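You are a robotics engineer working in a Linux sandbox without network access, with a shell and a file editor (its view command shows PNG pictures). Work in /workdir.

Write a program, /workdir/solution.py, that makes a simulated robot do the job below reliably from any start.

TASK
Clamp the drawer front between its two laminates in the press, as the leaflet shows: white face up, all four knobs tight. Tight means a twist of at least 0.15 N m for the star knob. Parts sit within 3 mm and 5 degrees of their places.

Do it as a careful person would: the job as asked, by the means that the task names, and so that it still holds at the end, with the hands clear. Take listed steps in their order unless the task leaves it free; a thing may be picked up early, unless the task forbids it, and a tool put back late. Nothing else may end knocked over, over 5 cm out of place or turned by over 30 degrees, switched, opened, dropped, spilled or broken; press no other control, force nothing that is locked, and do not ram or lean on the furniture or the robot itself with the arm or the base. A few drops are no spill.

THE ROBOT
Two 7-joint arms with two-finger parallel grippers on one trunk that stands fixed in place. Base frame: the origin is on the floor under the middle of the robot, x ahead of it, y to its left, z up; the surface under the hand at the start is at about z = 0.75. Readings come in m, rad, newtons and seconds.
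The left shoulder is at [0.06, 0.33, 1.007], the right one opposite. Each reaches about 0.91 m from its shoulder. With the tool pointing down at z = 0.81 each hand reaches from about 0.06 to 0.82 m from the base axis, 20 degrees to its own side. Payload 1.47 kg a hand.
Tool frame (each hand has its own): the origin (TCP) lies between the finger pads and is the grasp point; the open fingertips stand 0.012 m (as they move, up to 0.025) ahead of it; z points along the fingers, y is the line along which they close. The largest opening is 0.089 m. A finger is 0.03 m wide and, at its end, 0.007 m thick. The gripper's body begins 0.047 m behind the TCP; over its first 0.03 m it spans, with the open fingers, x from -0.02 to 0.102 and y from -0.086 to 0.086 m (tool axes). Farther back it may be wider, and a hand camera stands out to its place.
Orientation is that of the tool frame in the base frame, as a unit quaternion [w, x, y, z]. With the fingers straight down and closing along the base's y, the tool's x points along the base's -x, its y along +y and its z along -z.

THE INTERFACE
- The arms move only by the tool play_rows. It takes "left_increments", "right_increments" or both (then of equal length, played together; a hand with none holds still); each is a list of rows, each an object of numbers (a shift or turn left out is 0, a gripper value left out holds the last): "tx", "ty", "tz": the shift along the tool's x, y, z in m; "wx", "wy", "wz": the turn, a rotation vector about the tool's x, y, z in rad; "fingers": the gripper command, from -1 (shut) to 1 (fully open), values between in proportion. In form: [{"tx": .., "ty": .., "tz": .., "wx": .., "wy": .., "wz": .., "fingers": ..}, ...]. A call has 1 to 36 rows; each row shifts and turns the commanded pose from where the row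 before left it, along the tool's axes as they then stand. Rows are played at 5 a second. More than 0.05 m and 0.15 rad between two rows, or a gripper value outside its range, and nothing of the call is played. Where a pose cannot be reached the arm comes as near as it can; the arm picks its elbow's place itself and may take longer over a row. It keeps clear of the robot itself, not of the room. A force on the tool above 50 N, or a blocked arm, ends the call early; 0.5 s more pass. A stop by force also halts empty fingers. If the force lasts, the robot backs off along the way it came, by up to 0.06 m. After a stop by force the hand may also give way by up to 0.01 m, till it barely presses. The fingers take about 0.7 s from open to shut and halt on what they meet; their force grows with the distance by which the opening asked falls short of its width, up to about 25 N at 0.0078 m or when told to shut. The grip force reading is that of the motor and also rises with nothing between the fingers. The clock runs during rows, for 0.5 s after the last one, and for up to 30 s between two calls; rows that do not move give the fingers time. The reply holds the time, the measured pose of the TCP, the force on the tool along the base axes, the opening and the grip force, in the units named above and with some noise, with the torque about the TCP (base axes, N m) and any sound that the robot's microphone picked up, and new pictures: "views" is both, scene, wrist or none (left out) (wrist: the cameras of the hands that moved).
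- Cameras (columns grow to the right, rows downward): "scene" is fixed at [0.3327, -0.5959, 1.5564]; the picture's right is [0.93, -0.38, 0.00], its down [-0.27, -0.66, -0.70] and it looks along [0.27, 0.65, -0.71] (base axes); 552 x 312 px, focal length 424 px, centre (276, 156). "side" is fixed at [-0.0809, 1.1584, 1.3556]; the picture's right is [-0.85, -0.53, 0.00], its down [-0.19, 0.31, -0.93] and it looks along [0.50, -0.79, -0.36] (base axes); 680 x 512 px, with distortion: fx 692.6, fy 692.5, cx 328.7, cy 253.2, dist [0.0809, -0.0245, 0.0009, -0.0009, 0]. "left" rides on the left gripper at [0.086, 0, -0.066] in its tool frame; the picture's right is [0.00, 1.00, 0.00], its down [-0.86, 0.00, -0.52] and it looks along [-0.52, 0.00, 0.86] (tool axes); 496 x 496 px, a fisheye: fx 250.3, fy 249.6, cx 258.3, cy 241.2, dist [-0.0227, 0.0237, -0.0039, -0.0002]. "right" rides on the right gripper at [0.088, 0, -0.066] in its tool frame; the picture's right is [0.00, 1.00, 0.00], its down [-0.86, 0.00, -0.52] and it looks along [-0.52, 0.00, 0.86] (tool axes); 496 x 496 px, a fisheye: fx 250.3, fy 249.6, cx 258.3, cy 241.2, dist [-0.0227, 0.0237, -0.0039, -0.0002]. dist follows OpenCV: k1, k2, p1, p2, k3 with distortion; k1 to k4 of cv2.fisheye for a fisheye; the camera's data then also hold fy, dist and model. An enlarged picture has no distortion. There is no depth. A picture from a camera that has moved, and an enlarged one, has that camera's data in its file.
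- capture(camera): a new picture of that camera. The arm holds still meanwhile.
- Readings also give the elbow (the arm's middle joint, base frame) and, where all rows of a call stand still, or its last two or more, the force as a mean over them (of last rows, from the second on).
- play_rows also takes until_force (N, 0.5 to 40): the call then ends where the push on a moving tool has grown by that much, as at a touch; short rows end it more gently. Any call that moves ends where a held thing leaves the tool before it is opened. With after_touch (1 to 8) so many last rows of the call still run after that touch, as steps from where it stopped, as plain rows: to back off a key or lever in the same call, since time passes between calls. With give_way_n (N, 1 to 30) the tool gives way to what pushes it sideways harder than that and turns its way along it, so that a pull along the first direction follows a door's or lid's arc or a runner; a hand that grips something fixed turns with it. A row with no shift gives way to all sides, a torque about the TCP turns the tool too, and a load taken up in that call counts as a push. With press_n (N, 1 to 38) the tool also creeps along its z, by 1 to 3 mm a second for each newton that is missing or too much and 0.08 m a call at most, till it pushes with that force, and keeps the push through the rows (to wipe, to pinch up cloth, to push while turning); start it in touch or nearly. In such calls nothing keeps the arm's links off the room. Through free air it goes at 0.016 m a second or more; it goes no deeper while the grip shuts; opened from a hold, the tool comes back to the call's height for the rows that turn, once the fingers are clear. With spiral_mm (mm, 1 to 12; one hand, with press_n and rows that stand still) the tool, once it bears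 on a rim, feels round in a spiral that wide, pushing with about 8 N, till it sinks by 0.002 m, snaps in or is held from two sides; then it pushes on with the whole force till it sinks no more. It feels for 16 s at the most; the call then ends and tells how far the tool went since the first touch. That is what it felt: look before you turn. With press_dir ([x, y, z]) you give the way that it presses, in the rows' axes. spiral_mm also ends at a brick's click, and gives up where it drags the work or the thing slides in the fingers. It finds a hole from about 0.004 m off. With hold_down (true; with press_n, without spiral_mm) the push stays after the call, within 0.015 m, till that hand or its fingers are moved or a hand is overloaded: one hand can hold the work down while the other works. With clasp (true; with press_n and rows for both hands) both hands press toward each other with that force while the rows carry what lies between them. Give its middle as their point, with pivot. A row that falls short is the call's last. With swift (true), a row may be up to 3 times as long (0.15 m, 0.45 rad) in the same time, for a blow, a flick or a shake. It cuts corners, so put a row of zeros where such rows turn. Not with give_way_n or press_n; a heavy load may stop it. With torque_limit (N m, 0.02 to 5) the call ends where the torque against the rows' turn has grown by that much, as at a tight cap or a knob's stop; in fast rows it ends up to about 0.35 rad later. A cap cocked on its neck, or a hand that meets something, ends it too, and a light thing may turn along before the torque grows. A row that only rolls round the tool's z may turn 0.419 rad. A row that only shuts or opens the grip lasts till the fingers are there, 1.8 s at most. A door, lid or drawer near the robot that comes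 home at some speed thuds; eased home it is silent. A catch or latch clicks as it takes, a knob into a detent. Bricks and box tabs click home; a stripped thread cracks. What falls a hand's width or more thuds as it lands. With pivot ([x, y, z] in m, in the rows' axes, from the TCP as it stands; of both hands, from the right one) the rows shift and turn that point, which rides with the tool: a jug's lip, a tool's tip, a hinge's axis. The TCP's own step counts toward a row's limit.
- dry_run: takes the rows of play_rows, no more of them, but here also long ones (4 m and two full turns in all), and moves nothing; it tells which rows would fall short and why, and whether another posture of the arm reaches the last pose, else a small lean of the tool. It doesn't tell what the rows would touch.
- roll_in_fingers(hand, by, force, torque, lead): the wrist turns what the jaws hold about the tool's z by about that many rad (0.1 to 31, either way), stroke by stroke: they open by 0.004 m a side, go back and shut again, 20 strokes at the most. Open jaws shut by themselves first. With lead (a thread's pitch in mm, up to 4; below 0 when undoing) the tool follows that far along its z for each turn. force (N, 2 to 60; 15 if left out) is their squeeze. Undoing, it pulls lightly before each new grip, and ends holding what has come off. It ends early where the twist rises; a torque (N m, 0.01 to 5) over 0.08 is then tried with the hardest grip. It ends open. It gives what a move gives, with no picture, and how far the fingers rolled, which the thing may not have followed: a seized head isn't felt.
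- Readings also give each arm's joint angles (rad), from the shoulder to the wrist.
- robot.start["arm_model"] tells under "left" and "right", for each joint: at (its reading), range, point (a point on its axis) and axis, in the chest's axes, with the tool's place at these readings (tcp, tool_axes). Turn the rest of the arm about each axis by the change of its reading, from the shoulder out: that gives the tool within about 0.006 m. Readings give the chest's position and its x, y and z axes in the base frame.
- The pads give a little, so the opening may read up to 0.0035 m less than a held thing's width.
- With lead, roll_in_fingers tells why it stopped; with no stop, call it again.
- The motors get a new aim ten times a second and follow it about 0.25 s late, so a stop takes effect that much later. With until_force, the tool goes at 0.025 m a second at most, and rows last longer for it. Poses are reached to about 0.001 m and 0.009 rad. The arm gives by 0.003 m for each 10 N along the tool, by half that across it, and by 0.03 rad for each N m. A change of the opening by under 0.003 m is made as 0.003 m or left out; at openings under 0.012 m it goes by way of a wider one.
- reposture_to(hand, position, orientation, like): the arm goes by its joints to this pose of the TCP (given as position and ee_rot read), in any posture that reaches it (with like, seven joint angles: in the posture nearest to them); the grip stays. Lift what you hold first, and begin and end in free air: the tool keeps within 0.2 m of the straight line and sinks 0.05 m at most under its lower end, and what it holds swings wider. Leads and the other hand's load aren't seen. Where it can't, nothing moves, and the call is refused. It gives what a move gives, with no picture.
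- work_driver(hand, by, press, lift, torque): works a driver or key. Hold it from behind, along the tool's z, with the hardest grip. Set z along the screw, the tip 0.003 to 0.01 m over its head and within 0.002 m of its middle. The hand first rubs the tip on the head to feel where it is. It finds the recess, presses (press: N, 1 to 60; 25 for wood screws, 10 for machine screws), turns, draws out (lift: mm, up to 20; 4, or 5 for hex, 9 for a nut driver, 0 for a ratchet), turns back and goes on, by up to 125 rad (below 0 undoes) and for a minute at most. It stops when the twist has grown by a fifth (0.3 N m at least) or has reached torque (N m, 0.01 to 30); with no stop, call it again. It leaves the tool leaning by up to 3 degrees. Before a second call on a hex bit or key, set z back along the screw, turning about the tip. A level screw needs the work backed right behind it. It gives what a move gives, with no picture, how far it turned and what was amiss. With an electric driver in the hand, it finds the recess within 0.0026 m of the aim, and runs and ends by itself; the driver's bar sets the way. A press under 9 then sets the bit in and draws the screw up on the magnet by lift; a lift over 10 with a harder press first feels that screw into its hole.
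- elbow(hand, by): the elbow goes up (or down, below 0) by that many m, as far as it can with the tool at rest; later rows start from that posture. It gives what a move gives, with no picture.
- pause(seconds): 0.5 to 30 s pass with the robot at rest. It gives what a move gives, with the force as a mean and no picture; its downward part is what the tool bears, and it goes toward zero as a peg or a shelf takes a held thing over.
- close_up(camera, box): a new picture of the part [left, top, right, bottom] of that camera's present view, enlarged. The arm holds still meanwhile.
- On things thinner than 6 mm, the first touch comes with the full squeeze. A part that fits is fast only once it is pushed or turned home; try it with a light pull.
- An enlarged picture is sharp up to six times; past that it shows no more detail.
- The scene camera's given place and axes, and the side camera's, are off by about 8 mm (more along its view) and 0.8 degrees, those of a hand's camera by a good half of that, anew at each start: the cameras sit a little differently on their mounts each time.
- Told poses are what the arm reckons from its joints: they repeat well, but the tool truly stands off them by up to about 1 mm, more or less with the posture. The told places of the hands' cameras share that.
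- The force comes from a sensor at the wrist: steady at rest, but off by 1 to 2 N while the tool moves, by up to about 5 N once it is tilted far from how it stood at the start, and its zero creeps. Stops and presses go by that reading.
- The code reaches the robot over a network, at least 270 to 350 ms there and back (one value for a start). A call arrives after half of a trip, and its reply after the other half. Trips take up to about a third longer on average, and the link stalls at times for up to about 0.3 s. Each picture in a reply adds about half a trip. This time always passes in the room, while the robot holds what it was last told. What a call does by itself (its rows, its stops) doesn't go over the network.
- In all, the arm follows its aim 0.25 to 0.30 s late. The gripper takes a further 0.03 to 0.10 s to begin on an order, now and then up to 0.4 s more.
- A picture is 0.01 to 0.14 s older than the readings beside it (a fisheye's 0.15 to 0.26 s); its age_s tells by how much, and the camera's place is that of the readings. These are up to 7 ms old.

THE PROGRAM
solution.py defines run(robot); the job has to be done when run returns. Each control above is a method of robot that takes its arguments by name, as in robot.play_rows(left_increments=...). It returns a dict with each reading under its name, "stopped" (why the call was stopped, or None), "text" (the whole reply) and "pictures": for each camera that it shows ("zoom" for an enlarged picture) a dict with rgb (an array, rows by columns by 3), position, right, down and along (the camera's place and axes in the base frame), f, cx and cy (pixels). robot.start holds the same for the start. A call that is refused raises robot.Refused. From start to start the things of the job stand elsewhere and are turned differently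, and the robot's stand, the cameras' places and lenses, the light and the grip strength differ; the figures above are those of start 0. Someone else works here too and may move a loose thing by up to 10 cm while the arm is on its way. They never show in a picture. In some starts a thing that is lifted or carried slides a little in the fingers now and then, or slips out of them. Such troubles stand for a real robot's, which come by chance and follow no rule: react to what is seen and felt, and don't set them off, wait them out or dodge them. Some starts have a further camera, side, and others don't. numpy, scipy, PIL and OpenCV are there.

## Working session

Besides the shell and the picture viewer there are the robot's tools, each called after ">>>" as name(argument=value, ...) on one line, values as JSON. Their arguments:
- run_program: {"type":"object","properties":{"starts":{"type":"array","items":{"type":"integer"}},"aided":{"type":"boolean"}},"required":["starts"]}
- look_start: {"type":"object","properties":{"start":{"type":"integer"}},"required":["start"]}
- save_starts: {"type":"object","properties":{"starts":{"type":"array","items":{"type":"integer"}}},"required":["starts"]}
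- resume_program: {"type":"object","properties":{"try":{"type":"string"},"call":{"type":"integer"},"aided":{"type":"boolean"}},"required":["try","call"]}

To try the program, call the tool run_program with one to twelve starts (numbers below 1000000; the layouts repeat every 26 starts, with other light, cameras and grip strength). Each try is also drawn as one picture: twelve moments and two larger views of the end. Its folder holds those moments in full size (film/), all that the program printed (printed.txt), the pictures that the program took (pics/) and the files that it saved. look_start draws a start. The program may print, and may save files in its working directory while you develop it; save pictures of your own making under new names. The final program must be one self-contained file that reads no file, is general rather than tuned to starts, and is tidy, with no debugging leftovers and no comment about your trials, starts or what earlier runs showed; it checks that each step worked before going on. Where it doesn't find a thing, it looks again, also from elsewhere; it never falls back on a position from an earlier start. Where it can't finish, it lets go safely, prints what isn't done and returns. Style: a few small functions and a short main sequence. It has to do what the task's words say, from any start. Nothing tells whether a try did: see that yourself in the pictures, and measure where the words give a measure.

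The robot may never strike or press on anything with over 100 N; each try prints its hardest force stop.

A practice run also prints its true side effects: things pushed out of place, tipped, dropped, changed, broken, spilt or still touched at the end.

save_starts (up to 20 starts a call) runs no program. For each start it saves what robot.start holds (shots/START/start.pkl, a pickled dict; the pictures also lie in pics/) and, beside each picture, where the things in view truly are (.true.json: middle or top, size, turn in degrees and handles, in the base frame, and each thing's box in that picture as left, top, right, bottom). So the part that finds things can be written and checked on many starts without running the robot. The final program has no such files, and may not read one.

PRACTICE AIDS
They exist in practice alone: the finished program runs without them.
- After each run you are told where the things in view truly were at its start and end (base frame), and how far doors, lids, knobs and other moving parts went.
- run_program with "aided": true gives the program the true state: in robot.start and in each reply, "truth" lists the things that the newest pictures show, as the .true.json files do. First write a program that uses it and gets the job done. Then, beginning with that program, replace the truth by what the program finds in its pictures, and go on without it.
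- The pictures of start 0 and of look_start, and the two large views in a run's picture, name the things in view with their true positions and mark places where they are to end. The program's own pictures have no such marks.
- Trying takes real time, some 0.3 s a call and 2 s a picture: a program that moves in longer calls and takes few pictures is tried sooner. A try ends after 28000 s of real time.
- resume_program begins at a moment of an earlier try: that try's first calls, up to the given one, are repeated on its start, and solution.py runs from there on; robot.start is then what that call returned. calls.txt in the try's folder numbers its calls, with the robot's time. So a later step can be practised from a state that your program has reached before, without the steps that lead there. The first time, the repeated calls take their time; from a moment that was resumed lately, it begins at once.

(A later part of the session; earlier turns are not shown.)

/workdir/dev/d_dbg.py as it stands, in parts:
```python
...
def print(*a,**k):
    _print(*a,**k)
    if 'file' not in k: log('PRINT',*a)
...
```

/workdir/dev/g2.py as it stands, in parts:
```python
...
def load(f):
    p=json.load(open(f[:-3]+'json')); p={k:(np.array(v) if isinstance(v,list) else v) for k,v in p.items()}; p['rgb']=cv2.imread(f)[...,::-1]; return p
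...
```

```bash
cd /workdir && for s in 3 5; do echo "== $s"; grep -n -B7 -A3 "passed its limit" runs/029_start$s/log.txt | grep -v PRINT | cut -c1-330; done; echo == 4; grep -n -B8 -A2 "joint 6 at its end" runs/029_start4/log.txt | cut -c1-400 | head -50
```

```text
== 3
192-   in_hand v105 knob 0.68 [ 0.4  0.3  0.3  0.1  0.1 -0.2] TRUE d[-1, -1, 0] yaw 150.0 tilt 0
193-   fit sight_press v106 stud 0.31 [-1.1 -0.2  0.   0.  -0.   0. ] (0.5460 0.1601 0.7680 y-0.1 p-0.0 r0.0) 
194-   settle [ 1.9  0.8 -2.8 -0.1  0.4  0.1] swing 0.59 spare 0.169 [0.038, 0.232, 0.311, 1.915, -0.086, 1.004, 0.651]
195-   lower seat_by_feel left 17.0 xy [ 1.8 -0.1] [-1.0, -0.8, 2.0] 0.0364 stopped in row 3 (left hand): the force on the tool changed 
196-   !! t928 left (0.5554 0.1618 0.9165 y13.9 p-0.0 r-179.7) 0.0364 {'the left tool went since the first touch': [-0.0007, -0.0008, -0.0002]} None
197-   SPIRAL None ['the left tool went since the first touch: [-0.0007, -0.0008, -0.0002]']
198-   lower seat_by_feel left 16.8 xy [-0.9  0. ] [0.0, -0.1, 2.6] 0.0364 stopped in row 4 (left hand): the force on the tool changed 
199:   !! t937 left (0.5535 0.1561 0.9170 y14.9 p0.1 r-179.8) 0.0364 {'the left tool went since the first touch': [-0.0011, -0.0055, 0.0002], 'stops so far': '1, the hardest at 50 N'} stopped in row 5 (left hand): the force on the tool passed its limit at 50 N (the readings are from after the stop); the commanded pose is now the
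200:   SPIRAL stopped in row 5 (left hand): the force on the tool passed its limit at 50 N (the readings are from after the stop); the commanded pose is now the measured one ['the left tool went since the first touch: [-0.0011, -0.0055, 0.0002]']
201-   !! t939 left (0.5538 0.1556 0.9170 y14.9 p0.1 r-179.8) 0.0364 {'stops so far': '1, the hardest at 50 N'} stopped in row 4 (left hand): the force on the tool changed by as much as was asked; the commanded pose now lies on the row's line, as far along as the tool got
202-   lower seat_by_feel left 17.2 xy [ 0.3 -0.5] [-0.3, -1.2, 1.9] 0.0364 stopped in row 4 (left hand): the force on the tool changed 
203-   !! t956 left (0.5541 0.1554 0.9170 y14.7 p0.1 r179.8) 0.0364 {'the left tool went since the first touch': [-0.0003, -0.0008, 0.0], 'stops so far': '1, the hardest at 50 N'} None
--
235-   SPIRAL None ['the left tool went since the first touch: [-0.0006, 0.0002, -0.0001]']
236-   !! t1017 left (0.5425 0.1588 0.9166 y13.6 p-0.1 r-179.8) 0.0364 {'stops so far': '1, the hardest at 50 N'} stopped in row 4 (left hand): the force on the tool changed by as much as was asked; the commanded pose now lies on the row's line, as far along as the tool got
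237-   lower seat_by_feel left 15.7 xy [ 0.  -0.3] [-0.7, -0.4, 2.3] 0.0364 stopped in row 4 (left hand): the force on the tool changed 
238-   !! t1034 left (0.5421 0.1586 0.9166 y11.5 p-0.3 r-179.7) 0.0364 {'the left tool went since the first touch': [-0.0013, 0.0, -0.0001], 'stops so far': '1, the hardest at 50 N'} None
239-   SPIRAL None ['the left tool went since the first touch: [-0.0013, 0.0, -0.0001]']
240-   !! t1036 left (0.5418 0.1580 0.9168 y13.6 p-0.0 r-179.8) 0.0364 {'stops so far': '1, the hardest at 50 N'} stopped in row 4 (left hand): the force on the tool changed by as much as was asked; the commanded pose now lies on the row's line, as far along as the tool got
241-   lower seat_by_feel left 15.9 xy [-0.3 -0.6] [-0.6, 0.7, 3.3] 0.0364 stopped in row 4 (left hand): the force on the tool changed 
242:   !! t1044 left (0.5429 0.1526 0.9169 y13.6 p-0.0 r-179.7) 0.0364 {'the left tool went since the first touch': [0.0008, -0.005, 0.0002], 'stops so far': '2, the hardest at 50 N'} stopped in row 5 (left hand): the force on the tool passed its limit at 50 N (the readings are from after the stop); the commanded pose is now the
243:   SPIRAL stopped in row 5 (left hand): the force on the tool passed its limit at 50 N (the readings are from after the stop); the commanded pose is now the measured one ['the left tool went since the first touch: [0.0008, -0.005, 0.0002]']
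244-   !! t1046 left (0.5417 0.1591 0.9390 y14.8 p0.9 r179.9) 0.0364 {'stops so far': '2, the hardest at 50 N'} None
246-   !! t1050 left (0.4137 0.2284 0.8228 y-15.2 p0.6 r179.9) 0.0364 {'stops so far': '2, the hardest at 50 N'} None
== 5
112-   unfold right (np.float64(0.11267345816095119), np.float64(-0.0005595546147434405)) [-0.016, 0.106, 0.136, 1.733, -0.012, 1.302, 0.009]
113-   search hunt t569 v72 bar [ 0.725 -0.255  0.768] ['0.83(0.8390 -0.1973 0.7680 y133.2 p0.0 r0.0)TRUE d[-1, 2, 0] yaw -47.0 tilt 0']
114-   unfold left (np.float64(-0.46787837087113576), np.float64(0.0005512297138041689)) [0.325, 0.106, 0.15, 1.735, -0.017, 1.302, 0.012]
115-   search hunt t593 v75 bar [0.605 0.055 0.768] ['0.78(0.6110 -0.0432 0.7810 y22.0 p5.1 r-33.5)TRUE d[0, 1, 1] yaw 22.0 tilt 145', '0.27(0.6144 -0.0287 0.8275 y-145.5 p31.1 r110.1)TRUE d[1, 18, 38] yaw 22.0 tilt 145']
116-   unfold right (np.float64(0.5330466723224849), np.float64(0.9546559873023988)) [0.267, 0.113, 0.288, 1.728, -0.035, 1.309, -0.927]
117-   fit verified v76 bar 0.89 [-0.7  1.3  0.  -0.3 -0.2  0.1] (0.6099 -0.0424 0.7804 y22.2 p5.0 r-33.8) TRUE d[-1, 1, 1] yaw 22.0 tilt 145
118-PLAN t645 bar [0.    0.045 0.068] right (0.6099 -0.0424 0.7804 y22.2 p5.0 r-33.8) tool (0.5804 -0.0376 0.8060 y46.3 p-28.0 r141.1) direct True True [ 0.009 -0.     0.032]
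119:   !! t654 right (0.5666 -0.0092 0.8629 y46.2 p-28.5 r141.1) 0.0888 {'stops so far': '1, the hardest at 50 N'} stopped in row 36 (right hand): the force on the tool passed its limit at 50 N (the readings are from after the stop); the commanded pose is now the measured one
121-PLAN t654 bar [0.    0.045 0.068] right (0.6099 -0.0424 0.7804 y22.2 p5.0 r-33.8) tool (0.5804 -0.0376 0.8060 y46.3 p-28.0 r141.1) direct True True [ 0.009 -0.     0.032]
122-   !! t658 right (0.5654 -0.0069 0.8537 y46.2 p-28.3 r141.7) 0.0896 {'stops so far': '1, the hardest at 50 N'} None
123-   !! t659 right (0.5668 -0.0113 0.8514 y46.2 p-27.6 r141.1) 0.0345 {'stops so far': '1, the hardest at 50 N'} None
== 4
536-   lower seat_by_feel left 1.2 xy [0.3 0.2] [-0.3, -0.4, 4.1] 0.0219 
537-   fit confirm v494 spacer 0.90 [ 1.   0.5 -0.1 -0.   0.1  0.1] (0.5481 0.0203 0.8539 y15.0 p0.1 r-0.0) TRUE d[0, 0, 0] yaw -153.0 tilt 0
538-FITTED 8 spacer t5631
539-PLAN t5631 spacer [0.048 0.045 0.086] right (0.5979 -0.2644 0.7793 y135.1 p88.6 r19.8) tool (0.5958 -0.2599 0.7964 y115.3 p0.0 r180.0) direct False True [-0.     0.     0.017]
540-   fit look_again v495 spacer 0.72 [ 0.1 -0.2  0.6  0.4  0.  -0. ] (0.5978 -0.2637 0.7793 y135.0 p88.6 r20.1) TRUE d[0, 1, 1] yaw -155.0 tilt 90
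541-   settle [-0.1 -0.7 -0.   0.   0.3 -0.2] swing 1.87 spare 0.170 [-0.14, 0.414, 0.293, 1.927, -0.154, 0.824, -1.777]
542-   lower pick left 0.3 xy [ 1.2 -0.1] [0.3, -0.1, 1.3] 0.036 
543-   !! t5656 right (0.4254 0.1422 0.9461 y-18.5 p-45.9 r180.0) 0.0204 {'right hand out of reach, approached as far as the arm can': 'row 28 (row 28: the arm is stretched; short by 0.017 m and 0.087 rad)'} None
544:   !! t5657 right (0.4240 0.1428 0.9400 y-18.9 p-46.0 r-180.0) 0.0204 {'right hand out of reach, approached as far as the arm can': 'row 1 (row 1: joint 6 at its end (1 is at the shoulder); short by 0.039 m and 0.07 rad)'} None
545:   !! t5658 right (0.4233 0.1423 0.9365 y-19.4 p-46.0 r180.0) 0.0204 {'right hand out of reach, approached as far as the arm can': 'row 1 (row 1: joint 6 at its end (1 is at the shoulder); short by 0.04 m and 0.07 rad)'} None
546:   !! t5660 right (0.4216 0.1436 0.9254 y-20.2 p-45.9 r-179.8) 0.0204 {'right hand out of reach, approached as far as the arm can': 'row 1 (row 1: joint 6 at its end (1 is at the shoulder); short by 0.034 m and 0.052 rad)'} None
547:   !! t5661 right (0.4194 0.1449 0.9162 y-21.5 p-45.9 r-178.9) 0.0117 {'right hand out of reach, approached as far as the arm can': 'row 1 (row 1: joint 6 at its end (1 is at the shoulder); short by 0.032 m and 0.052 rad)', 'heard': 'thud'} stopped in row 2 (right hand): the held thing left the tool; the commanded pose is now the measured one
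548-PRINT Trying again: the right arm was stopped: stopped in row 2 (right hand): the held thing left the tool; the commanded pose is now the measured one.
549:   !! t5664 right (0.4187 0.1425 0.9442 y-21.6 p-46.0 r-178.6) 0.0327 {'right hand out of reach, approached as far as the arm can': 'row 2 (row 2: joint 6 at its end (1 is at the shoulder); short by 0.028 m and 0.0 rad)'} None
550:   !! t5665 right (0.4178 0.1420 0.9490 y-21.7 p-46.0 r-178.4) 0.0327 {'right hand out of reach, approached as far as the arm can': 'row 1 (row 1: joint 6 at its end (1 is at the shoulder); short by 0.021 m and 0.0 rad)'} None
551:   !! t5666 right (0.4167 0.1397 0.9598 y-21.5 p-46.1 r-178.6) 0.0327 {'right hand out of reach, approached as far as the arm can': 'row 1 (row 1: joint 6 at its end (1 is at the shoulder); short by 0.021 m and 0.0 rad)'} None
552:   !! t5667 right (0.4153 0.1402 0.9689 y-21.6 p-46.0 r-178.1) 0.0327 {'right hand out of reach, approached as far as the arm can': 'row 1 (row 1: joint 6 at its end (1 is at the shoulder); short by 0.016 m and 0.0 rad)'} None
553-   unfold right (np.float64(-0.48809020282269466), np.float64(0.1880902028226945)) [-0.171, 0.112, -0.339, 1.735, 0.042, 1.302, -0.22]
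554-   search hunt t5677 v496 spacer [0.419 0.145 0.916] []
```

```bash
cd /workdir && grep -h '!!' runs/029_start*/log.txt runs/027*/log.txt | grep -v "first touch" | grep -v "injected" | grep -v "held thing left"| cut -c1-260 | head -40
```

```text
   !! t618 right (0.6992 -0.0961 0.9579 y-105.7 p-4.8 r-179.9) 0.0888 {'right hand out of reach, approached as far as the arm can': 'row 5 (row 5: the arm is stretched; short by 0.005 m and 0.07 rad)'} None
   !! t619 right (0.6997 -0.0952 0.9571 y-104.2 p-5.0 r-179.8) 0.0888 {'right hand out of reach, approached as far as the arm can': 'row 1 (row 1: the arm is stretched; short by 0.007 m and 0.087 rad)'} None
   !! t622 right (0.7003 -0.0938 0.9538 y-102.0 p-5.9 r-179.5) 0.0348 {'right hand out of reach, approached as far as the arm can': 'row 1 (row 1: the arm is stretched; short by 0.006 m and 0.07 rad)'} None
   !! t624 right (0.7016 -0.0931 0.9503 y-98.4 p-6.3 r-179.5) 0.0348 {'right hand out of reach, approached as far as the arm can': 'row 1 (row 1: the arm is stretched; short by 0.006 m and 0.052 rad)'} None
   !! t625 right (0.7026 -0.0926 0.9464 y-95.5 p-7.0 r-179.6) 0.0348 {'right hand out of reach, approached as far as the arm can': 'row 1 (row 1: the arm is stretched; short by 0.006 m and 0.052 rad)'} None
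   !! t626 right (0.7047 -0.0910 0.9427 y-92.2 p-7.7 r-179.3) 0.0348 {'right hand out of reach, approached as far as the arm can': 'row 1 (row 1: the arm is stretched; short by 0.006 m and 0.052 rad)'} None
   !! t627 right (0.7065 -0.0895 0.9381 y-88.7 p-8.4 r-179.3) 0.0348 {'right hand out of reach, approached as far as the arm can': 'row 1 (row 1: the arm is stretched; short by 0.005 m and 0.052 rad)'} None
   !! t629 right (0.7149 -0.0846 0.9282 y-79.0 p-10.3 r-178.9) 0.0348 {'right hand out of reach, approached as far as the arm can': 'row 2 (row 2: the arm is stretched; short by 0.006 m and 0.052 rad)'} None
   !! t632 right (0.7127 -0.0857 0.9360 y-79.0 p-10.3 r-178.9) 0.0348 {'right hand out of reach, approached as far as the arm can': 'row 1 (row 1: the arm is stretched; short by 0.009 m and 0.0 rad)'} None
   !! t1400 left (0.4045 0.0632 0.7981 y-34.2 p-0.2 r-128.6) 0.0491 {'left hand out of reach, approached as far as the arm can': 'row 1 (row 1: joint 1 at its end (1 is at the shoulder); short by 0.011 m and 0.0 rad)'} None
   !! t1401 left (0.4046 0.0636 0.7992 y-34.1 p-0.2 r-128.4) 0.0491 {'left hand out of reach, approached as far as the arm can': 'row 1 (row 1: joint 1 at its end (1 is at the shoulder); short by 0.038 m and 0.0 rad)'} None
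   !! t1782 left (0.4052 0.0642 0.8000 y-33.7 p0.2 r-128.8) 0.0491 {'left hand out of reach, approached as far as the arm can': 'row 1 (row 1: joint 1 at its end (1 is at the shoulder); short by 0.011 m and 0.017 rad)'} None
   !! t1783 left (0.4049 0.0636 0.8013 y-33.6 p0.1 r-128.5) 0.0491 {'left hand out of reach, approached as far as the arm can': 'row 1 (row 1: joint 1 at its end (1 is at the shoulder); short by 0.037 m and 0.0 rad)'} None
   !! t2295 left (0.4053 0.0630 0.7995 y-34.1 p-0.3 r-128.9) 0.0491 {'left hand out of reach, approached as far as the arm can': 'row 1 (row 1: joint 1 at its end (1 is at the shoulder); short by 0.01 m and 0.0 rad)'} None
   !! t2296 left (0.4048 0.0633 0.8006 y-34.1 p-0.3 r-128.4) 0.0491 {'left hand out of reach, approached as far as the arm can': 'row 1 (row 1: joint 1 at its end (1 is at the shoulder); short by 0.037 m and 0.017 rad)'} None
   !! t2799 left (0.4059 0.0644 0.7986 y-33.9 p0.1 r-128.6) 0.0488 {'left hand out of reach, approached as far as the arm can': 'row 1 (row 1: joint 1 at its end (1 is at the shoulder); short by 0.012 m and 0.0 rad)'} None
   !! t2800 left (0.4058 0.0651 0.7997 y-33.9 p-0.0 r-128.3) 0.0488 {'left hand out of reach, approached as far as the arm can': 'row 1 (row 1: joint 1 at its end (1 is at the shoulder); short by 0.039 m and 0.0 rad)'} None
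   !! t3300 left (0.4046 0.0637 0.7994 y-34.1 p0.1 r-128.8) 0.0491 {'left hand out of reach, approached as far as the arm can': 'row 1 (row 1: joint 1 at its end (1 is at the shoulder); short by 0.01 m and 0.0 rad)'} None
   !! t3301 left (0.4052 0.0639 0.8007 y-33.6 p0.1 r-128.7) 0.0491 {'left hand out of reach, approached as far as the arm can': 'row 1 (row 1: joint 1 at its end (1 is at the shoulder); short by 0.037 m and 0.0 rad)'} None
   !! t3700 left (0.4055 0.0642 0.7987 y-34.3 p0.4 r-128.2) 0.0491 {'left hand out of reach, approached as far as the arm can': 'row 1 (row 1: joint 1 at its end (1 is at the shoulder); short by 0.011 m and 0.0 rad)'} None
   !! t3701 left (0.4048 0.0653 0.8000 y-34.2 p0.4 r-128.1) 0.0491 {'left hand out of reach, approached as far as the arm can': 'row 1 (row 1: joint 1 at its end (1 is at the shoulder); short by 0.038 m and 0.0 rad)'} None
   !! t3822 right (0.4255 0.1006 0.9441 y10.3 p-0.1 r132.1) 0.038 {'right hand out of reach, approached as far as the arm can': 'row 11 (row 11: the arm is stretched; short by 0.001 m and 0.07 rad)'} None
   !! t4200 left (0.4045 0.0637 0.7992 y-33.4 p-0.1 r-128.8) 0.0488 {'left hand out of reach, approached as far as the arm can': 'row 1 (row 1: joint 1 at its end (1 is at the shoulder); short by 0.011 m and 0.0 rad)'} None
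   !! t4201 left (0.4049 0.0639 0.8005 y-33.5 p-0.1 r-128.6) 0.0488 {'left hand out of reach, approached as far as the arm can': 'row 1 (row 1: joint 1 at its end (1 is at the shoulder); short by 0.037 m and 0.017 rad)'} None
   !! t4833 left (0.4049 0.0636 0.8006 y-34.2 p0.1 r-128.6) 0.0491 {'left hand out of reach, approached as far as the arm can': 'row 1 (row 1: joint 1 at its end (1 is at the shoulder); short by 0.01 m and 0.0 rad)'} None
   !! t4834 left (0.4050 0.0635 0.8008 y-33.9 p-0.0 r-128.4) 0.0491 {'left hand out of reach, approached as far as the arm can': 'row 1 (row 1: joint 1 at its end (1 is at the shoulder); short by 0.037 m and 0.0 rad)'} None
   !! t5630 left (0.4045 0.0644 0.8006 y-34.1 p0.2 r-128.8) 0.0488 {'left hand out of reach, approached as far as the arm can': 'row 1 (row 1: joint 1 at its end (1 is at the shoulder); short by 0.01 m and 0.0 rad)'} None
   !! t5632 left (0.4048 0.0646 0.8009 y-33.5 p0.4 r-128.5) 0.0488 {'left hand out of reach, approached as far as the arm can': 'row 1 (row 1: joint 1 at its end (1 is at the shoulder); short by 0.037 m and 0.017 rad)'} None
   !! t6168 left (0.4055 0.0642 0.7990 y-34.2 p-0.2 r-128.6) 0.0491 {'left hand out of reach, approached as far as the arm can': 'row 1 (row 1: joint 1 at its end (1 is at the shoulder); short by 0.011 m and 0.0 rad)'} None
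   !! t6169 left (0.4055 0.0641 0.7999 y-33.7 p-0.2 r-128.3) 0.0491 {'left hand out of reach, approached as far as the arm can': 'row 1 (row 1: joint 1 at its end (1 is at the shoulder); short by 0.037 m and 0.0 rad)'} None
   !! t6979 right (0.4285 0.1622 0.9449 y27.3 p0.1 r139.1) 0.0372 {'right hand out of reach, approached as far as the arm can': 'row 10 (row 10: the arm is stretched; short by 0.001 m and 0.07 rad)'} None
   !! t7259 left (0.3934 0.0661 0.8036 y-34.5 p0.1 r-128.9) 0.0491 {'left hand out of reach, approached as far as the arm can': 'row 1 (row 1: joint 1 at its end (1 is at the shoulder); short by 0.004 m and 0.0 rad)'} None
   !! t7260 left (0.3940 0.0664 0.8045 y-34.0 p-0.0 r-128.6) 0.0491 {'left hand out of reach, approached as far as the arm can': 'row 1 (row 1: joint 1 at its end (1 is at the shoulder); short by 0.031 m and 0.0 rad)'} None
   !! t7898 left (0.4046 0.0639 0.8008 y-34.1 p0.3 r-128.7) 0.0491 {'left hand out of reach, approached as far as the arm can': 'row 1 (row 1: joint 1 at its end (1 is at the shoulder); short by 0.009 m and 0.0 rad)'} None
   !! t7899 left (0.4050 0.0639 0.8010 y-34.1 p0.2 r-128.5) 0.0491 {'left hand out of reach, approached as far as the arm can': 'row 1 (row 1: joint 1 at its end (1 is at the shoulder); short by 0.036 m and 0.017 rad)'} None
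   !! t8430 left (0.4056 0.0633 0.8002 y-34.4 p-0.0 r-128.4) 0.0491 {'left hand out of reach, approached as far as the arm can': 'row 1 (row 1: joint 1 at its end (1 is at the shoulder); short by 0.009 m and 0.0 rad)'} None
   !! t8432 left (0.4057 0.0634 0.8003 y-34.3 p-0.1 r-128.2) 0.0491 {'left hand out of reach, approached as far as the arm can': 'row 1 (row 1: joint 1 at its end (1 is at the shoulder); short by 0.037 m and 0.0 rad)'} None
   !! t1232 left (0.3818 -0.0543 0.9972 y-43.9 p-0.1 r-129.0) 0.0483 {'left hand out of reach, approached as far as the arm can': 'row 5 (row 5: joint 5, 6 at its end (1 is at the shoulder); short by 0.013 m and 0.0 rad)'} None
   !! t1233 left (0.3806 -0.0529 1.0031 y-43.9 p-0.4 r-128.5) 0.0483 {'left hand out of reach, approached as far as the arm can': 'row 1 (row 1: joint 5, 6, 7 at its end (1 is at the shoulder); short by 0.007 m and 0.0 rad)'} None
   !! t6321 right (0.3756 0.1793 0.8505 y52.9 p0.1 r128.8) 0.0495 {'right hand out of reach, approached as far as the arm can': 'row 1 (row 1: the arm would meet the other arm; short by 0.013 m and 0.0 rad)'} None
```

```bash
cd /workdir && sed -n 170,194p runs/029_start3/log.txt | cut -c1-300; echo ...; sed -n 204,262p runs/029_start3/log.txt | grep -v '!!' | cut -c1-220
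```

```text
   search hunt t725 v88 knob [0.549 0.159 0.945] ['0.61(0.6126 0.1004 0.8362 y39.2 p1.2 r0.7)TRUE d[0, 0, 0] yaw -81.0 tilt 0']
   fit verified v89 knob 0.75 [ 0.8 -0.6  0.5 -0.9 -2.   0.3] (0.6137 0.1004 0.8367 y39.5 p-0.8 r-0.2) TRUE d[1, 0, 1] yaw -81.0 tilt 0
PLAN t769 knob [-0.048  0.045  0.102] left (0.7252 0.0804 0.7680 y29.5 p0.0 r0.0) tool (0.7283 0.0804 0.8026 y-0.5 p-11.5 r180.0) direct True True [-0.008  0.     0.022]
   det look_again v92 knob ['0.68(0.7245 0.0802 0.7680 y30.1 TRUE d[-1, 0, 0] yaw -90.0 tilt 0']
   settle [ 0.1 -0.   0.2 -0.1  0.  -0.2] swing 0.36 spare 0.045 [0.351, 0.85, 0.038, 1.216, -0.129, 0.894, 0.45]
   lower pick left 1.4 xy [-0.5 -0.1] [-0.1, -0.9, 0.4] 0.0508 
INJECT knob row 10 [-0.044  0.044  0.174] -> [[0.13, 0.105, 0.011, -90.0, 0], [0.13, 0.035, 0.011, -90.0, 0], [-0.044, 0.047, 0.116, -106.0, 25], [0.018, -0.015, 0.079, -81.0, 0]]
   !! t792 left (0.5512 0.1594 0.9415 y-15.3 p-11.1 r-179.8) 0.0292 {} injected drop
PRINT Trying again: the left arm was stopped: injected drop.
   unfold left (np.float64(-0.3900877226765411), np.float64(-0.9453249994409836)) [0.243, 0.108, 0.155, 1.731, -0.016, 1.306, -0.935]
   fit verified v93 knob 0.13 [ 3.   0.6 -0.3 -0.6 -3.3  5.7] (0.5500 0.1609 0.8697 y5.6 p-3.3 r-0.8) TRUE d[-2, -1, -3] yaw -106.0 tilt 25
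   search hunt t819 v96 knob [0.551 0.159 0.942] []
   unfold left (np.float64(-0.26819648389176565), np.float64(1.6338545881425564)) [0.134, 0.106, 0.141, 1.733, -0.016, 1.3, 1.648]
   search hunt t836 v99 knob [0.551 0.159 0.942] ['0.64(0.6125 0.1005 0.8362 y38.9 p1.9 r1.0)TRUE d[0, 1, 0] yaw -81.0 tilt 0', '0.60(0.5461 0.1605 0.8753 y11.0 p24.8 r-3.9)TRUE d[-1, 0, 1] yaw -106.0 tilt 25']
   fit verified v100 knob 0.70 [ 0.2 -0.2  0.3  0.3 -0.5 -0.1] (0.5464 0.1604 0.8755 y11.0 p24.3 r-3.6) TRUE d[0, 0, 2] yaw -106.0 tilt 25
PLAN t880 knob [-0.048  0.045  0.102] left (0.7248 0.1502 0.7680 y29.9 p0.0 r0.0) tool (0.7248 0.1502 0.8001 y134.9 p0.0 r180.0) direct True True [-0.     0.     0.021]
   det look_again v103 knob ['0.64(0.7260 0.1499 0.7680 y30.0 TRUE d[1, 0, 0] yaw -90.0 tilt 0']
PRINT Trying again: the knob needs another grasp.
PLAN t886 knob [-0.048  0.045  0.102] left (0.7260 0.1499 0.7680 y30.0 p0.0 r0.0) tool (0.7210 0.1549 0.8001 y135.0 p0.0 r180.0) direct True True [-0.007  0.     0.021]
   det look_again v104 knob ['0.59(0.7262 0.1497 0.7680 y30.2 TRUE d[1, 0, 0] yaw -90.0 tilt 0']
   settle [-0.4  0.1 -0.6 -0.1  0.   0.1] swing 2.62 spare 0.027 [0.272, 0.904, -0.023, 1.073, 0.017, 1.162, 2.609]
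   lower pick left -1.1 xy [ 0.3 -0.2] [-0.3, -0.9, 0.2] 0.0508 
   in_hand v105 knob 0.68 [ 0.4  0.3  0.3  0.1  0.1 -0.2] TRUE d[-1, -1, 0] yaw 150.0 tilt 0
   fit sight_press v106 stud 0.31 [-1.1 -0.2  0.   0.  -0.   0. ] (0.5460 0.1601 0.7680 y-0.1 p-0.0 r0.0) 
   settle [ 1.9  0.8 -2.8 -0.1  0.4  0.1] swing 0.59 spare 0.169 [0.038, 0.232, 0.311, 1.915, -0.086, 1.004, 0.651]
...
   SPIRAL None ['the left tool went since the first touch: [-0.0003, -0.0008, 0.0]']
PRINT Trying again: the knob isn't in the hand as it was taken.
   settle [-0.   0.2 -0.4 -0.2 -0.3  0.1] swing 0.11 spare 0.259 [0.211, 0.216, 0.421, 2.286, -0.136, 0.667, 0.208]
   lower set_down left -0.7 xy [-0.5  0.1] [-0.2, -1.2, -0.6] 0.0364 
SETDOWN t972 (0.4256 0.0627 0.8333 y-29.5 p0.1 r179.7)
PLAN t972 knob [-0.048  0.045  0.102] left (0.6137 0.1004 0.8367 y39.5 p0.0 r0.0) tool (0.6143 0.1074 0.8687 y-95.5 p0.0 r-180.0) direct True True [ 0.007 -0.     0.021]
   det look_again v108 knob ['0.66(0.6132 0.1005 0.8367 y39.4 TRUE d[0, 1, 1] yaw -81.0 tilt 0']
   settle [ 0.1 -0.1 -0.3 -0.  -0.2  0. ] swing -1.29 spare 0.100 [0.063, 0.513, 0.4, 1.573, -0.218, 1.101, -1.154]
   lower pick left 0.6 xy [-0.1  0.4] [-0.4, -0.9, 0.0] 0.0516 
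   in_hand v109 knob 0.71 [-0.4  0.3 -0.8 -0.5  0.5  0.1] TRUE d[0, 0, 1] yaw 30.0 tilt 0
   fit sight_press v110 stud 0.18 [-1.2 -0.5  0.   0.  -0.   0. ] (0.5459 0.1598 0.7680 y-0.1 p-0.0 r0.0) 
   settle [ 2.2  0.7 -1.6 -0.2  0.4  0.3] swing 0.60 spare 0.177 [0.171, 0.195, 0.176, 1.953, -0.035, 0.998, 0.616]
   lower seat_by_feel left 15.9 xy [ 2.2 -0.2] [-1.4, -1.0, 1.1] 0.0364 stopped in row 3 (left hand): the force on the tool changed 
   SPIRAL None ['the left tool went since the first touch: [-0.0006, 0.0002, -0.0001]']
   lower seat_by_feel left 15.7 xy [ 0.  -0.3] [-0.7, -0.4, 2.3] 0.0364 stopped in row 4 (left hand): the force on the tool changed 
   SPIRAL None ['the left tool went since the first touch: [-0.0013, 0.0, -0.0001]']
   lower seat_by_feel left 15.9 xy [-0.3 -0.6] [-0.6, 0.7, 3.3] 0.0364 stopped in row 4 (left hand): the force on the tool changed 
   SPIRAL stopped in row 5 (left hand): the force on the tool passed its limit at 50 N (the readings are from after the stop); the commanded pose is now the measured one ['the left tool went since the first touch: [0.000
PRINT Trying again: the knob isn't in the hand as it was taken.
   settle [ 0.4  1.   0.5  0.2 -0.4 -0. ] swing 0.02 spare 0.340 [0.155, -0.038, 0.131, 2.588, 0.003, 0.609, 0.019]
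   lower set_down left -0.2 xy [0.2 0.1] [-0.5, -0.7, -0.1] 0.0364 
SETDOWN t1060 (0.4134 0.2280 0.8352 y-15.2 p0.6 r179.9)
PLAN t1060 knob [-0.048  0.045  0.102] left (0.5464 0.1604 0.8755 y11.0 p24.3 r-3.6) tool (0.5589 0.1649 0.9047 y-20.9 p19.1 r164.3) direct True True [-0.     0.     0.021]
   unfold left (np.float64(-0.2928863897088637), np.float64(-0.07146871499219154)) [0.166, 0.11, 0.134, 1.73, -0.016, 1.306, -0.058]
   fit look_again v112 knob 0.15 [-0.3 -0.  -0.1  0.  -0.  -0. ] (0.5461 0.1603 0.8755 y11.0 p24.3 r-3.6) TRUE d[3, 2, 5] yaw 152.0 tilt 0
```

```bash
cd /workdir && cat dev/pl.py dev/sv.py; grep -n "knob" runs/029_start9/log.txt | grep -E "PLAN|verified|SETD" | cut -c1-250 | tail -12; grep SETD runs/029_start9/log.txt
```

```text
import sys,pickle,os,types; sys.path.insert(0,'dev')
src=''.join(open('dev/'+f).read() for f in('a_vision.py','b_arm.py','c_job.py')); exec(compile(src,'all','exec'))
np.set_printoptions(precision=4,suppress=True,linewidth=200)
def ps(T): return '(%.4f %.4f %.4f y%.1f p%.1f r%.1f)'%(*T[:3,3],*Rotation.from_matrix(T[:3,:3]).as_euler('ZYX',degrees=True))
def bench_of(path):
    d=pickle.load(open('runs/'+path+'.pkl','rb')); P={p.name:p for p in LEVELS}
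    r=types.SimpleNamespace(start=pickle.load(open('shots/0/start.pkl','rb')))
    b=Bench(r); b.press=d['press']; b.loose,b.fitted=[[Thing(P[n],p,s) for n,p,s in d[k] if n in P] for k in('loose','fitted')]
    return b
import sys; sys.path.insert(0,'dev')
from vt import *
run=sys.argv[1]; ns=[int(x) for x in sys.argv[3:]]
mont([(V(run,n).image**2).clip(0,255).astype(np.uint8)[...,::-1].copy() for n in ns],'v/m.png',min(len(ns),4),float(sys.argv[2]),['%s v%d'%(run,n) for n in ns])
193:PLAN t902 knob [-0.048  0.045  0.102] left (0.7245 0.1491 0.7680 y29.7 p0.0 r0.0) tool (0.7245 0.1540 0.8044 y-90.3 p-31.5 r-180.0) direct True True [-0.009  0.     0.024]
203:PLAN t937 knob [-0.048 -0.045  0.102] left (0.7245 0.0789 0.7680 y29.7 p0.0 r0.0) tool (0.7245 0.0794 0.8039 y-90.3 p-21.8 r180.0) direct True True [-0.009  0.     0.023]
212:   fit verified v119 knob 0.03 [-1.8 -0.5 -1.3 -5.9  2.4  3.5] (0.5447 0.0687 0.8687 y3.3 p2.6 r-5.8) TRUE d[-64, 0, 15] yaw -52.0 tilt 0
217:   fit verified v126 knob 0.80 [ 0.3 -0.4  0.  -0.8 -0.7 -0.4] (0.6086 0.0696 0.8546 y8.6 p-0.4 r-0.2) TRUE d[0, 0, 1] yaw -52.0 tilt 0
218:PLAN t1054 knob [-0.048 -0.045  0.102] left (0.7248 0.2190 0.7680 y30.0 p0.0 r0.0) tool (0.7248 0.2190 0.8001 y-75.0 p0.0 r180.0) direct True True [0.    0.    0.021]
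228:PLAN t1092 knob [0.048 0.045 0.102] left (0.6086 0.0696 0.8546 y8.6 p0.0 r0.0) tool (0.6086 0.0696 0.8867 y-6.4 p0.0 r180.0) direct True True [0.    0.    0.021]
238:PLAN t1126 knob [ 0.048 -0.045  0.102] left (0.7086 0.1150 0.7921 y-172.1 p-1.1 r-179.2) tool (0.7086 0.1152 0.7971 y-30.7 p0.0 r178.7) direct False True [ 0.    -0.     0.016]
247:   fit verified v139 knob 0.30 [-0.8  0.5  2.7  0.8  2.2 -0.3] (0.4271 -0.0064 0.7527 y46.6 p2.2 r0.8) TRUE d[-1, -1, 3] yaw 107.0 tilt 180
250:   fit verified v145 knob 0.74 [ 0.   0.5 -1.2  1.7  0.2 -0.4] (0.4273 -0.0057 0.7735 y-132.7 p-0.8 r-179.2) TRUE d[-1, -1, 2] yaw 107.0 tilt 180
251:PLAN t1243 knob [ 0.048 -0.045  0.102] left (0.4273 -0.0057 0.7735 y-132.7 p-0.8 r-179.2) tool (0.4274 -0.0057 0.7786 y-27.4 p0.0 r179.0) direct False True [-0.    -0.     0.016]
260:   fit verified v150 knob 0.82 [ 0.3 -0.2  0.8 -0.7  0.1  0.1] (0.4146 -0.0168 0.7508 y20.0 p0.1 r-0.7) TRUE d[0, -1, 1] yaw 140.0 tilt 0
261:PLAN t1303 knob [ 0.048 -0.045  0.102] left (0.4146 -0.0168 0.7500 y20.0 p0.0 r0.0) tool (0.4146 -0.0168 0.7821 y-40.0 p0.0 r180.0) direct True True [-0.     0.     0.021]
SETDOWN t1157 (0.3811 -0.0564 0.8224 y-43.5 p-0.1 r-128.3)
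```

```bash
cd /workdir && for s in 1 4; do echo == $s; awk '/INJECT bar/,/FITTED 6/' runs/029_start$s/log.txt | grep -E "PLAN|verified|SETD|PRINT|FITTED|lower set_down" | cut -c1-215 | head -24; done
```

```text
== 1
PRINT Trying again: the right arm was stopped: injected drop.
   fit verified v46 bar -0.05 [-0.2 -1.2 -2.6 -2.3  0.7  0.5] (0.5949 0.1083 0.8334 y0.4 p0.7 r-2.3) TRUE d[-14, 195, 53] yaw 18.0 tilt 90
   fit verified v71 bar 0.85 [ 0.  -0.6  0.2 -0.3 -0.  -0.1] (0.6111 -0.0935 0.7893 y-161.5 p0.0 r90.1) TRUE d[-1, 1, 0] yaw 18.0 tilt 90
PLAN t580 bar [0.    0.045 0.068] right (0.6912 -0.1641 0.7680 y7.3 p0.0 r0.0) tool (0.6843 -0.1650 0.7970 y7.3 p0.0 r180.0) direct True True [0.007 0.    0.02 ]
FITTED 5 bar t614
PLAN t614 bar [ 0.    -0.045  0.068] right (0.6054 -0.0765 0.7893 y-161.5 p0.0 r-89.9) tool (0.6082 -0.0850 0.8062 y18.5 p0.0 r179.9) direct False True [0.    0.    0.017]
   lower set_down left 0.4 xy [-0.1 -0.1] [0.5, 0.6, 0.0] 0.0179 
SETDOWN t644 (0.3744 0.2071 0.8163 y54.3 p0.3 r128.3)
   fit verified v83 bar 0.85 [ 0.2  0.2  0.5 -1.2 -0.1  0.5] (0.4384 0.1619 0.7613 y-123.1 p0.0 r89.9) TRUE d[0, 0, 0] yaw 57.0 tilt 90
PLAN t711 bar [ 0.    -0.045  0.068] right (0.4384 0.1619 0.7613 y-123.1 p0.0 r89.9) tool (0.4308 0.1668 0.7782 y56.9 p0.0 r-179.9) direct False True [-0.    -0.     0.017]
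   lower set_down left -0.4 xy [ 0.5 -0.2] [0.5, 0.8, 0.4] 0.0179 
SETDOWN t748 (0.3749 0.2070 0.8151 y54.3 p0.2 r128.5)
   fit verified v91 bar 0.84 [ 0.1  0.7  0.3 -0.9 -0.   0.2] (0.4387 0.1620 0.7617 y-122.5 p0.1 r89.9) TRUE d[0, 0, 1] yaw 58.0 tilt 90
PLAN t815 bar [ 0.    -0.045  0.068] left (0.4387 0.1620 0.7617 y-122.5 p0.1 r89.9) tool (0.4311 0.1668 0.7786 y-122.5 p0.0 r179.9) direct False True [ 0.    -0.     0.017]
   lower set_down left -0.3 xy [-0.9  0.4] [-0.1, 0.7, 0.4] 0.0179 
SETDOWN t855 (0.3777 -0.1034 0.8158 y-47.5 p-0.2 r-128.3)
   fit verified v99 bar 0.81 [-0.2 -0.4  0.9 -3.9  0.   0. ] (0.4341 -0.0510 0.7613 y-51.9 p-0.2 r90.0) TRUE d[-1, 0, 0] yaw 128.0 tilt 90
PLAN t926 bar [ 0.    -0.045  0.068] left (0.4341 -0.0510 0.7613 y-51.9 p-0.2 r90.0) tool (0.4270 -0.0565 0.7782 y-51.9 p0.0 r180.0) direct False True [0.    0.    0.017]
   lower set_down left 0.5 xy [ 0.3 -0.3] [0.2, 0.4, 0.6] 0.0179 
SETDOWN t960 (0.3784 -0.1041 0.8163 y-47.4 p0.1 r-128.5)
   fit verified v107 bar 0.80 [ 0.1  1.  -0.2  0.3  0.1 -0. ] (0.4196 -0.0615 0.7623 y128.3 p0.2 r90.2) TRUE d[0, 0, 1] yaw 128.0 tilt 90
PLAN t1030 bar [ 0.    -0.045  0.068] right (0.4337 -0.0503 0.7622 y128.3 p0.2 r-89.8) tool (0.4267 -0.0559 0.7791 y128.3 p0.0 r-179.8) direct False True [-0.     0.     0.017]
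   lower set_down left 0.1 xy [ 0.4 -0.3] [0.4, 0.2, 0.3] 0.0179 
SETDOWN t1067 (0.3744 0.2074 0.8162 y54.6 p-0.0 r128.6)
== 4
PRINT Trying again: the right arm was stopped: injected drop.
   fit verified v51 bar -0.02 [-1.1 -2.2 -2.4 -4.1 -0.  -0.1] (0.5942 0.1073 0.8336 y-0.2 p-0.0 r-4.1) TRUE d[-73, 55, 29] yaw 36.0 tilt 90
   fit verified v58 bar 0.85 [-0.4  0.3 -0.1  0.6  0.1 -0. ] (0.6619 0.0600 0.8151 y36.0 p36.4 r90.1) TRUE d[0, 0, 1] yaw 36.0 tilt 90
PLAN t496 bar [0.    0.045 0.068] right (0.6050 -0.1675 0.7680 y0.1 p0.0 r0.0) tool (0.6120 -0.1675 0.7970 y0.1 p0.0 r180.0) direct True True [-0.007  0.     0.02 ]
PRINT Trying again: the fingers met something on their way to the bar.
   fit verified v63 bar 0.85 [-0.4 -0.6  1.6 -0.3 -0.  -0. ] (0.6753 -0.1757 0.7696 y0.3 p-0.0 r-0.3) TRUE d[-1, -1, 2] yaw 0.0 tilt 0
PLAN t543 bar [0.    0.045 0.068] right (0.6753 -0.1757 0.7680 y0.3 p0.0 r0.0) tool (0.6683 -0.1757 0.7970 y0.3 p0.0 r180.0) direct True True [0.007 0.    0.02 ]
FITTED 5 bar t574
PLAN t574 bar [ 0.    -0.045  0.068] left (0.6724 0.0454 0.8150 y36.0 p36.4 r-89.9) tool (0.6597 0.0472 0.8388 y35.9 p0.0 r-179.9) direct False True [0.009 0.    0.024]
   lower set_down left 11.7 xy [-1.   0.2] [-0.4, -0.1, -1.8] 0.018 stopped in row 9 (left hand): the force on the tool changed 
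SETDOWN t611 (0.3684 -0.1001 0.8434 y-47.7 p0.2 r-128.6)
   fit verified v75 bar 0.82 [ 0.  -0.5 -0.2  1.7  0.   0.3] (0.4034 -0.0579 0.7620 y126.4 p0.0 r90.1) TRUE d[0, -1, 1] yaw -54.0 tilt 90
PLAN t681 bar [ 0.    -0.045  0.068] left (0.4179 -0.0473 0.7620 y126.4 p0.0 r-89.9) tool (0.4106 -0.0526 0.7789 y-53.6 p0.0 r179.9) direct False True [ 0.    -0.     0.017]
   lower set_down left -0.8 xy [-0.4  0.1] [1.0, -0.4, -2.0] 0.018 
SETDOWN t716 (0.3782 -0.1034 0.8157 y-47.4 p0.0 r-128.3)
   fit verified v83 bar 0.81 [ 0.2 -0.9  1.2 -6.1 -0.  -0.2] (0.4331 -0.0524 0.7623 y-50.4 p-0.1 r89.9) TRUE d[0, 0, 1] yaw -50.0 tilt 90
PLAN t785 bar [ 0.    -0.045  0.068] left (0.4331 -0.0524 0.7623 y-50.4 p-0.1 r89.9) tool (0.4262 -0.0581 0.7792 y-50.4 p0.0 r179.9) direct False True [0.    0.    0.017]
   lower set_down left 0.0 xy [-0.3 -0.8] [0.7, -0.1, -2.0] 0.018 
SETDOWN t822 (0.3786 -0.1040 0.8157 y-47.7 p-0.1 r-128.4)
   fit verified v91 bar 0.80 [-0.   0.9 -1.1  6.4 -0.1  0. ] (0.4205 -0.0614 0.7622 y129.9 p0.1 r89.9) TRUE d[0, -1, 1] yaw -50.0 tilt 90
PLAN t890 bar [ 0.    -0.045  0.068] right (0.4205 -0.0614 0.7622 y129.9 p0.1 r89.9) tool (0.4274 -0.0557 0.7792 y129.9 p0.0 r179.9) direct False True [-0.     0.     0.017]
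   lower set_down left 0.3 xy [0.7 0.1] [-0.9, -0.6, -1.2] 0.018 
SETDOWN t932 (0.3740 0.2072 0.8161 y54.5 p-0.2 r128.2)
   fit verified v99 bar 0.74 [ 0.2 -1.1  0.2 -0.5 -0.2  0.9] (0.4339 0.1617 0.7595 y-122.2 p-0.3 r81.3) TRUE d[-2, 0, 0] yaw -122.0 tilt 90
```

```bash
cd /workdir && for f in runs/027*/log.txt runs/029_start{1,2,3,4,5,9,10,14,17}/log.txt; do grep -B2 "unfold" $f | grep -B1 -A1 "lower pick" | grep -E "settle" | sed "s|^|$(echo $f | cut -d/ -f2) |" | cut -c1-170; done | awk '{ $2="";print}' | head -40; grep -rl dry_run dev/*.py dev_bak*/*.py runs/*/calls.txt | head; python3 - <<'E'
import pickle,numpy as np
np.set_printoptions(precision=3,suppress=True)
s=pickle.load(open('shots/0/start.pkl','rb')); m=s['arm_model']['left']
print(m)
E
```

```text
029_start4  [-0.3 -0. -0. 0.3 0.2 -0. ] swing 1.62 spare 0.254 [2.574, -0.627, -1.88, 2.217, -0.796, 0.892, -1.066]
029_start4  [ 0.5 -0.2 0.1 -0.2 0.1 0.2] swing -1.78 spare 0.307 [2.08, -1.15, -1.538, 2.36, -1.239, 1.304, -0.935]
029_start17  [ 0.4 0.2 0. -0.1 -0.2 -0.2] swing 0.16 spare 0.397 [0.066, -0.106, 0.082, 2.782, 0.265, 0.176, -0.394]
{'at': [1.26746, -0.37071, -0.83043, 2.08305, -0.27943, 1.32139, -2.59932], 'range': [[-3.05433, 3.05433], [-2.02458, 2.05949], [-3.05433, 3.05433], [-0.05236, 3.15905], [-3.05433, 3.05433], [-1.65806, 3.10669], [-3.05433, 3.05433]], 'point': [[0.06, 0.33, 0.0], [0.06, 0.33, 0.0], [0.0283, 0.4313, 0.2731], [0.0751, 0.4114, 0.2859], [0.3863, 0.249, 0.2746], [0.3863, 0.249, 0.2746], [0.4516, 0.2096, 0.1779]], 'axis': [[0.0, 0.0, -1.0], [0.9543, 0.2987, 0.0], [0.1082, -0.3458, -0.9321], [0.4383, 0.8581, -0.2674], [-0.8308, 0.5003, 0.2439], [0.5159, 0.8567, 0.0], [-0.0026, 0.0016, 1.0]], 'slides': [False, False, False, False, False, False, False], 'tcp': [0.452, 0.2093,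 0.0281], 'tool_axes': [[-1.0, -0.0002, -0.0026], [-0.0002, 1.0, -0.0016], [0.0026, -0.0016, -1.0]]}
```

```bash
cd /workdir && head -c 1500 dev/e7.py; echo; echo ----; head -c 1500 dev/e8.py; grep -l "press_n" dev/e*.py; python3 - <<'E'
import pickle
print(pickle.load(open('runs/029_start7/s0.pkl','rb'))['t'])
E
sed -n 70,95p runs/029_start7/calls.txt | cut -c1-100; cat dev/ed.py
```

```text
NAME={BROWN:'brown',FRONT:'plywood',WHITE:'white',BLOCK:'red',BAR:'clamping',SPACER:'spacer',KNOB:'star'}
def things(tr): return tr.get('things',tr) if isinstance(tr,dict) else (tr or [])
def drop_one(robot,bench,rng,part,seat,seen):
    plan=choose(bench,part,seat); arm=plan.arm
    pick(bench,arm,plan.thing,plan.grasp)
    m,turn=best_spin(arm,Thing(part,bench.press@seat),plan.grasp,bench.obstacles())
    hover=raised(bench.press@seat@turn@plan.grasp,STUD_TOP+(0.028 if part in (SPACER,KNOB) else 0.016)-seat[2,3])
    if not plan.direct: hover=raised(arm.tool,0.15)
    u=rng.random()
    if u<0.6:
        rows=arm.rows_through([raised(t,max(0,CRUISE-t[2,3])) for t in (arm.tool,hover)]+[hover],0.045)
        k=int(rng.integers(1,len(rows))); rows[k].update(fingers(part.width+0.01)); arm.play(rows[:k+3]); ph='travel %d/%d'%(k,len(rows))
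    else:
        arm.travel(hover); d=rng.uniform(0,0.024 if part in (SPACER,KNOB) else 0.02)*(u>0.75); arm.move(raised(hover,-d)); arm.jaws(part.width+0.01); ph='hover -%.0f'%(d*1e3)
    at=arm.tool[:3,3].copy()
    arm.move(raised(arm.tool,0.08))
    arm=bench.nearest_arm(at); arm.overlook(np.r_[at[:2],BOARD],0.33); arm.look_round(np.r_[at[:2],BOARD],0.35)
    cands=[t for t in things(TRUTH[0])+things(robot.capture(camera='scene').get('truth')) if NAME[part] in t['name']]
    known=[t.pose[:2,3] for t in bench.at_hand(part)+[t for t in bench.stack() if t.part is part]]+seen.setdefault(part,[])
    new=[t for t in cands if all(norm(np.array(t
----
def truth_of(reply,name):
    tr=reply.get('truth'); 
    if isinstance(tr,dict): tr=tr.get('things',tr)
    for t in tr:
        if name in t['name']: return t
def run(robot):
    bench=Bench(robot); arm=bench.arms[0]
    arm.unfold(0.3)
    def where(name='brown'):
        t=truth_of(robot.capture(camera='left'),name); return t
    def T(t,z): return frame(*t['centre'][:2],z,np.radians((t['yaw']+110)%180-110))
    def S(t): return '%s y%d t%d'%(t['centre'],t['yaw'],t['tilt'])
    t=truth_of(robot.start,'brown'); g=grasp_of(BROWN,(0,0,0))
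    tool=T(t,0.778)@g
    arm.travel(raised(tool,0.04),0.069); arm.lower(tool); arm.jaws(0.047)
    spot=frame(0.40,t['centre'][1]+0.02,TABLE,-1.2)
    arm.move(raised(arm.tool,0.02),raised(spot@g,0.045)); arm.lower(spot@g,3); arm.jaws(0.069); arm.move(raised(arm.tool,0.04))
    for gap,push in ((0.013,0),(0.013,-0.002),(0.006,0),(0.006,0.002),(0.013,0.002)):
        t=where(); tool=T(t,TABLE)@g
        arm.jaws(0.056+gap); arm.settle(raised(tool,0.012)); left=arm.lower(raised(tool,-0.004),3)-0.004
        if push: arm.move(raised(arm.tool,-push))
        arm.jaws(0.047); f=arm.reply['left_force']; w=arm.opening
        ok=arm.play(arm.rows_through([raised(arm.tool,0.03)],0.02)+[STILL]*3); t2=where()
        print('gap',gap,'push',push,'left %.1f'%(left*1e3),'F',f,'w',w,arm.opening,ok,S(t2))
        if ok and holds(arm,BROWN):
            ok=arm.play([{'tx':0.04},{'tx':0.04},{'tx':-0.04},{'tx':-0.04},{'ty':0.04},{'ty':-0.04},STILL,STILL]); dev/e1.py
dev/e8.py
207.0
70 175.2 s play_rows
71 175.5 s close_up
72 180.1 s play_rows
73 180.4 s close_up
74 185.2 s play_rows
75 185.6 s close_up
76 190.2 s play_rows
77 190.5 s close_up
78 194.7 s play_rows
79 196.6 s reposture_to
80 198.7 s play_rows
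81 199.0 s close_up
82 203.2 s play_rows
83 204.7 s reposture_to
84 207.0 s play_rows
85 207.3 s close_up
86 213.2 s play_rows
87 214.6 s play_rows
88 217.0 s reposture_to
89 220.5 s play_rows
90 221.7 s play_rows
91 222.0 s close_up
92 223.9 s play_rows
93 227.2 s play_rows
94 228.4 s play_rows
95 233.3 s play_rows
class Ed:
    def __init__(s,f): s.f='/workdir/dev/'+f; s.s=open(s.f).read()
    def rep(s,a,b):
        assert s.s.count(a)==1,(s.s.count(a),a); s.s=s.s.replace(a,b); s.save()
    def between(s,a,b,new):
        i=s.s.index(a); j=s.s.index(b,i) if b else len(s.s); s.s=s.s[:i]+new+s.s[j:]; s.save()
    def save(s): open(s.f,'w').write(s.s)
```

```bash
cd /workdir && tail -c +1450 dev/e8.py; cat dev/p2.py | head -40
```

```text
tx':-0.04},{'ty':0.04},{'ty':-0.04},STILL,STILL]); print('   shaken',ok,S(where()))
            arm.lower(raised(tool,0.0),3)
        arm.jaws(0.069); arm.move(raised(tool,0.04))
    # drag with two fingertips
    for force in (3,6):
        t=where(); P=T(t,TABLE); gg=tool_at(0,0,0.0015+fingertip(0.034),0)
        arm.jaws(0.034); arm.settle(raised(P@gg,0.008)); arm.lower(raised(P@gg,-0.003),2)
        D=frame(0.02,0.01,0,0.3*(1 if force==3 else -1))
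        goal=P@D@inv(P)@arm.tool
        arm.play([STILL]*3+arm.rows_through([goal],0.005)+[STILL],press_n=force)
        print('drag',force,arm.reply['stopped'],arm.reply['left_force'])
        arm.move(raised(arm.tool,0.04)); t2=where(); print('   error',mm(inv(P@D)@T(t2,TABLE)))
from p1 import *
import time
for s in map(int,sys.argv[1:]):
    b=mkbench(s); line=[]; t0=time.time()
    for part,seat in STEPS:
        for k in range(4):
            p=choose(b,part,seat)
            if p is None: line.append('FAIL '+part.name); break
            arm,thing,grasp,direct=p.arm,p.thing,p.grasp,p.direct
            tool=thing.pose@grasp; w=width_of(part,grasp)+GAP
            lean=np.degrees(np.arccos(min(1,-tool[2,2]))); rm=b.around(but=thing).room(tool,w)
            b.loose.remove(thing); sh=moved(inv(tool),thing.middle())[0]
            d='%s%s%s'%(thing.part.name[:3] if thing.pose[2,2]>0.9 else 'EDGE',arm.side[0].upper(),'/%d'%lean if lean>1 else '')+('(%.1f)'%(rm*1e3) if rm<0.005 else '')+('s%d'%(sh*1e3) if abs(sh)>0.0105 else '')
            if direct:
                m,turn=b.around().best_spin(arm,Thing(part,b.press@seat),grasp); rm=b.around().room(b.press@seat@turn@grasp,w)
                line.append(d+('[%.1f]'%(rm*1e3) if rm<0.005 else '')); b.fitted.append(Thing(part,seat)); break
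            t=way_to_leave(b.around(),arm,part,grasp,free_spots(b,thing))[1]; P=t@inv(grasp); up=np.degrees(np.arccos(min(1,abs(P[2,2]))))
            line.append(d+'>'+('%d'%up if up>1 else '')); b.loose.append(Thing(part,P if up<1 else frame(*P[:2,3],TABLE)))
    print(s,' '.join(line),'%.0fs'%(time.time()-t0),flush=True)
```

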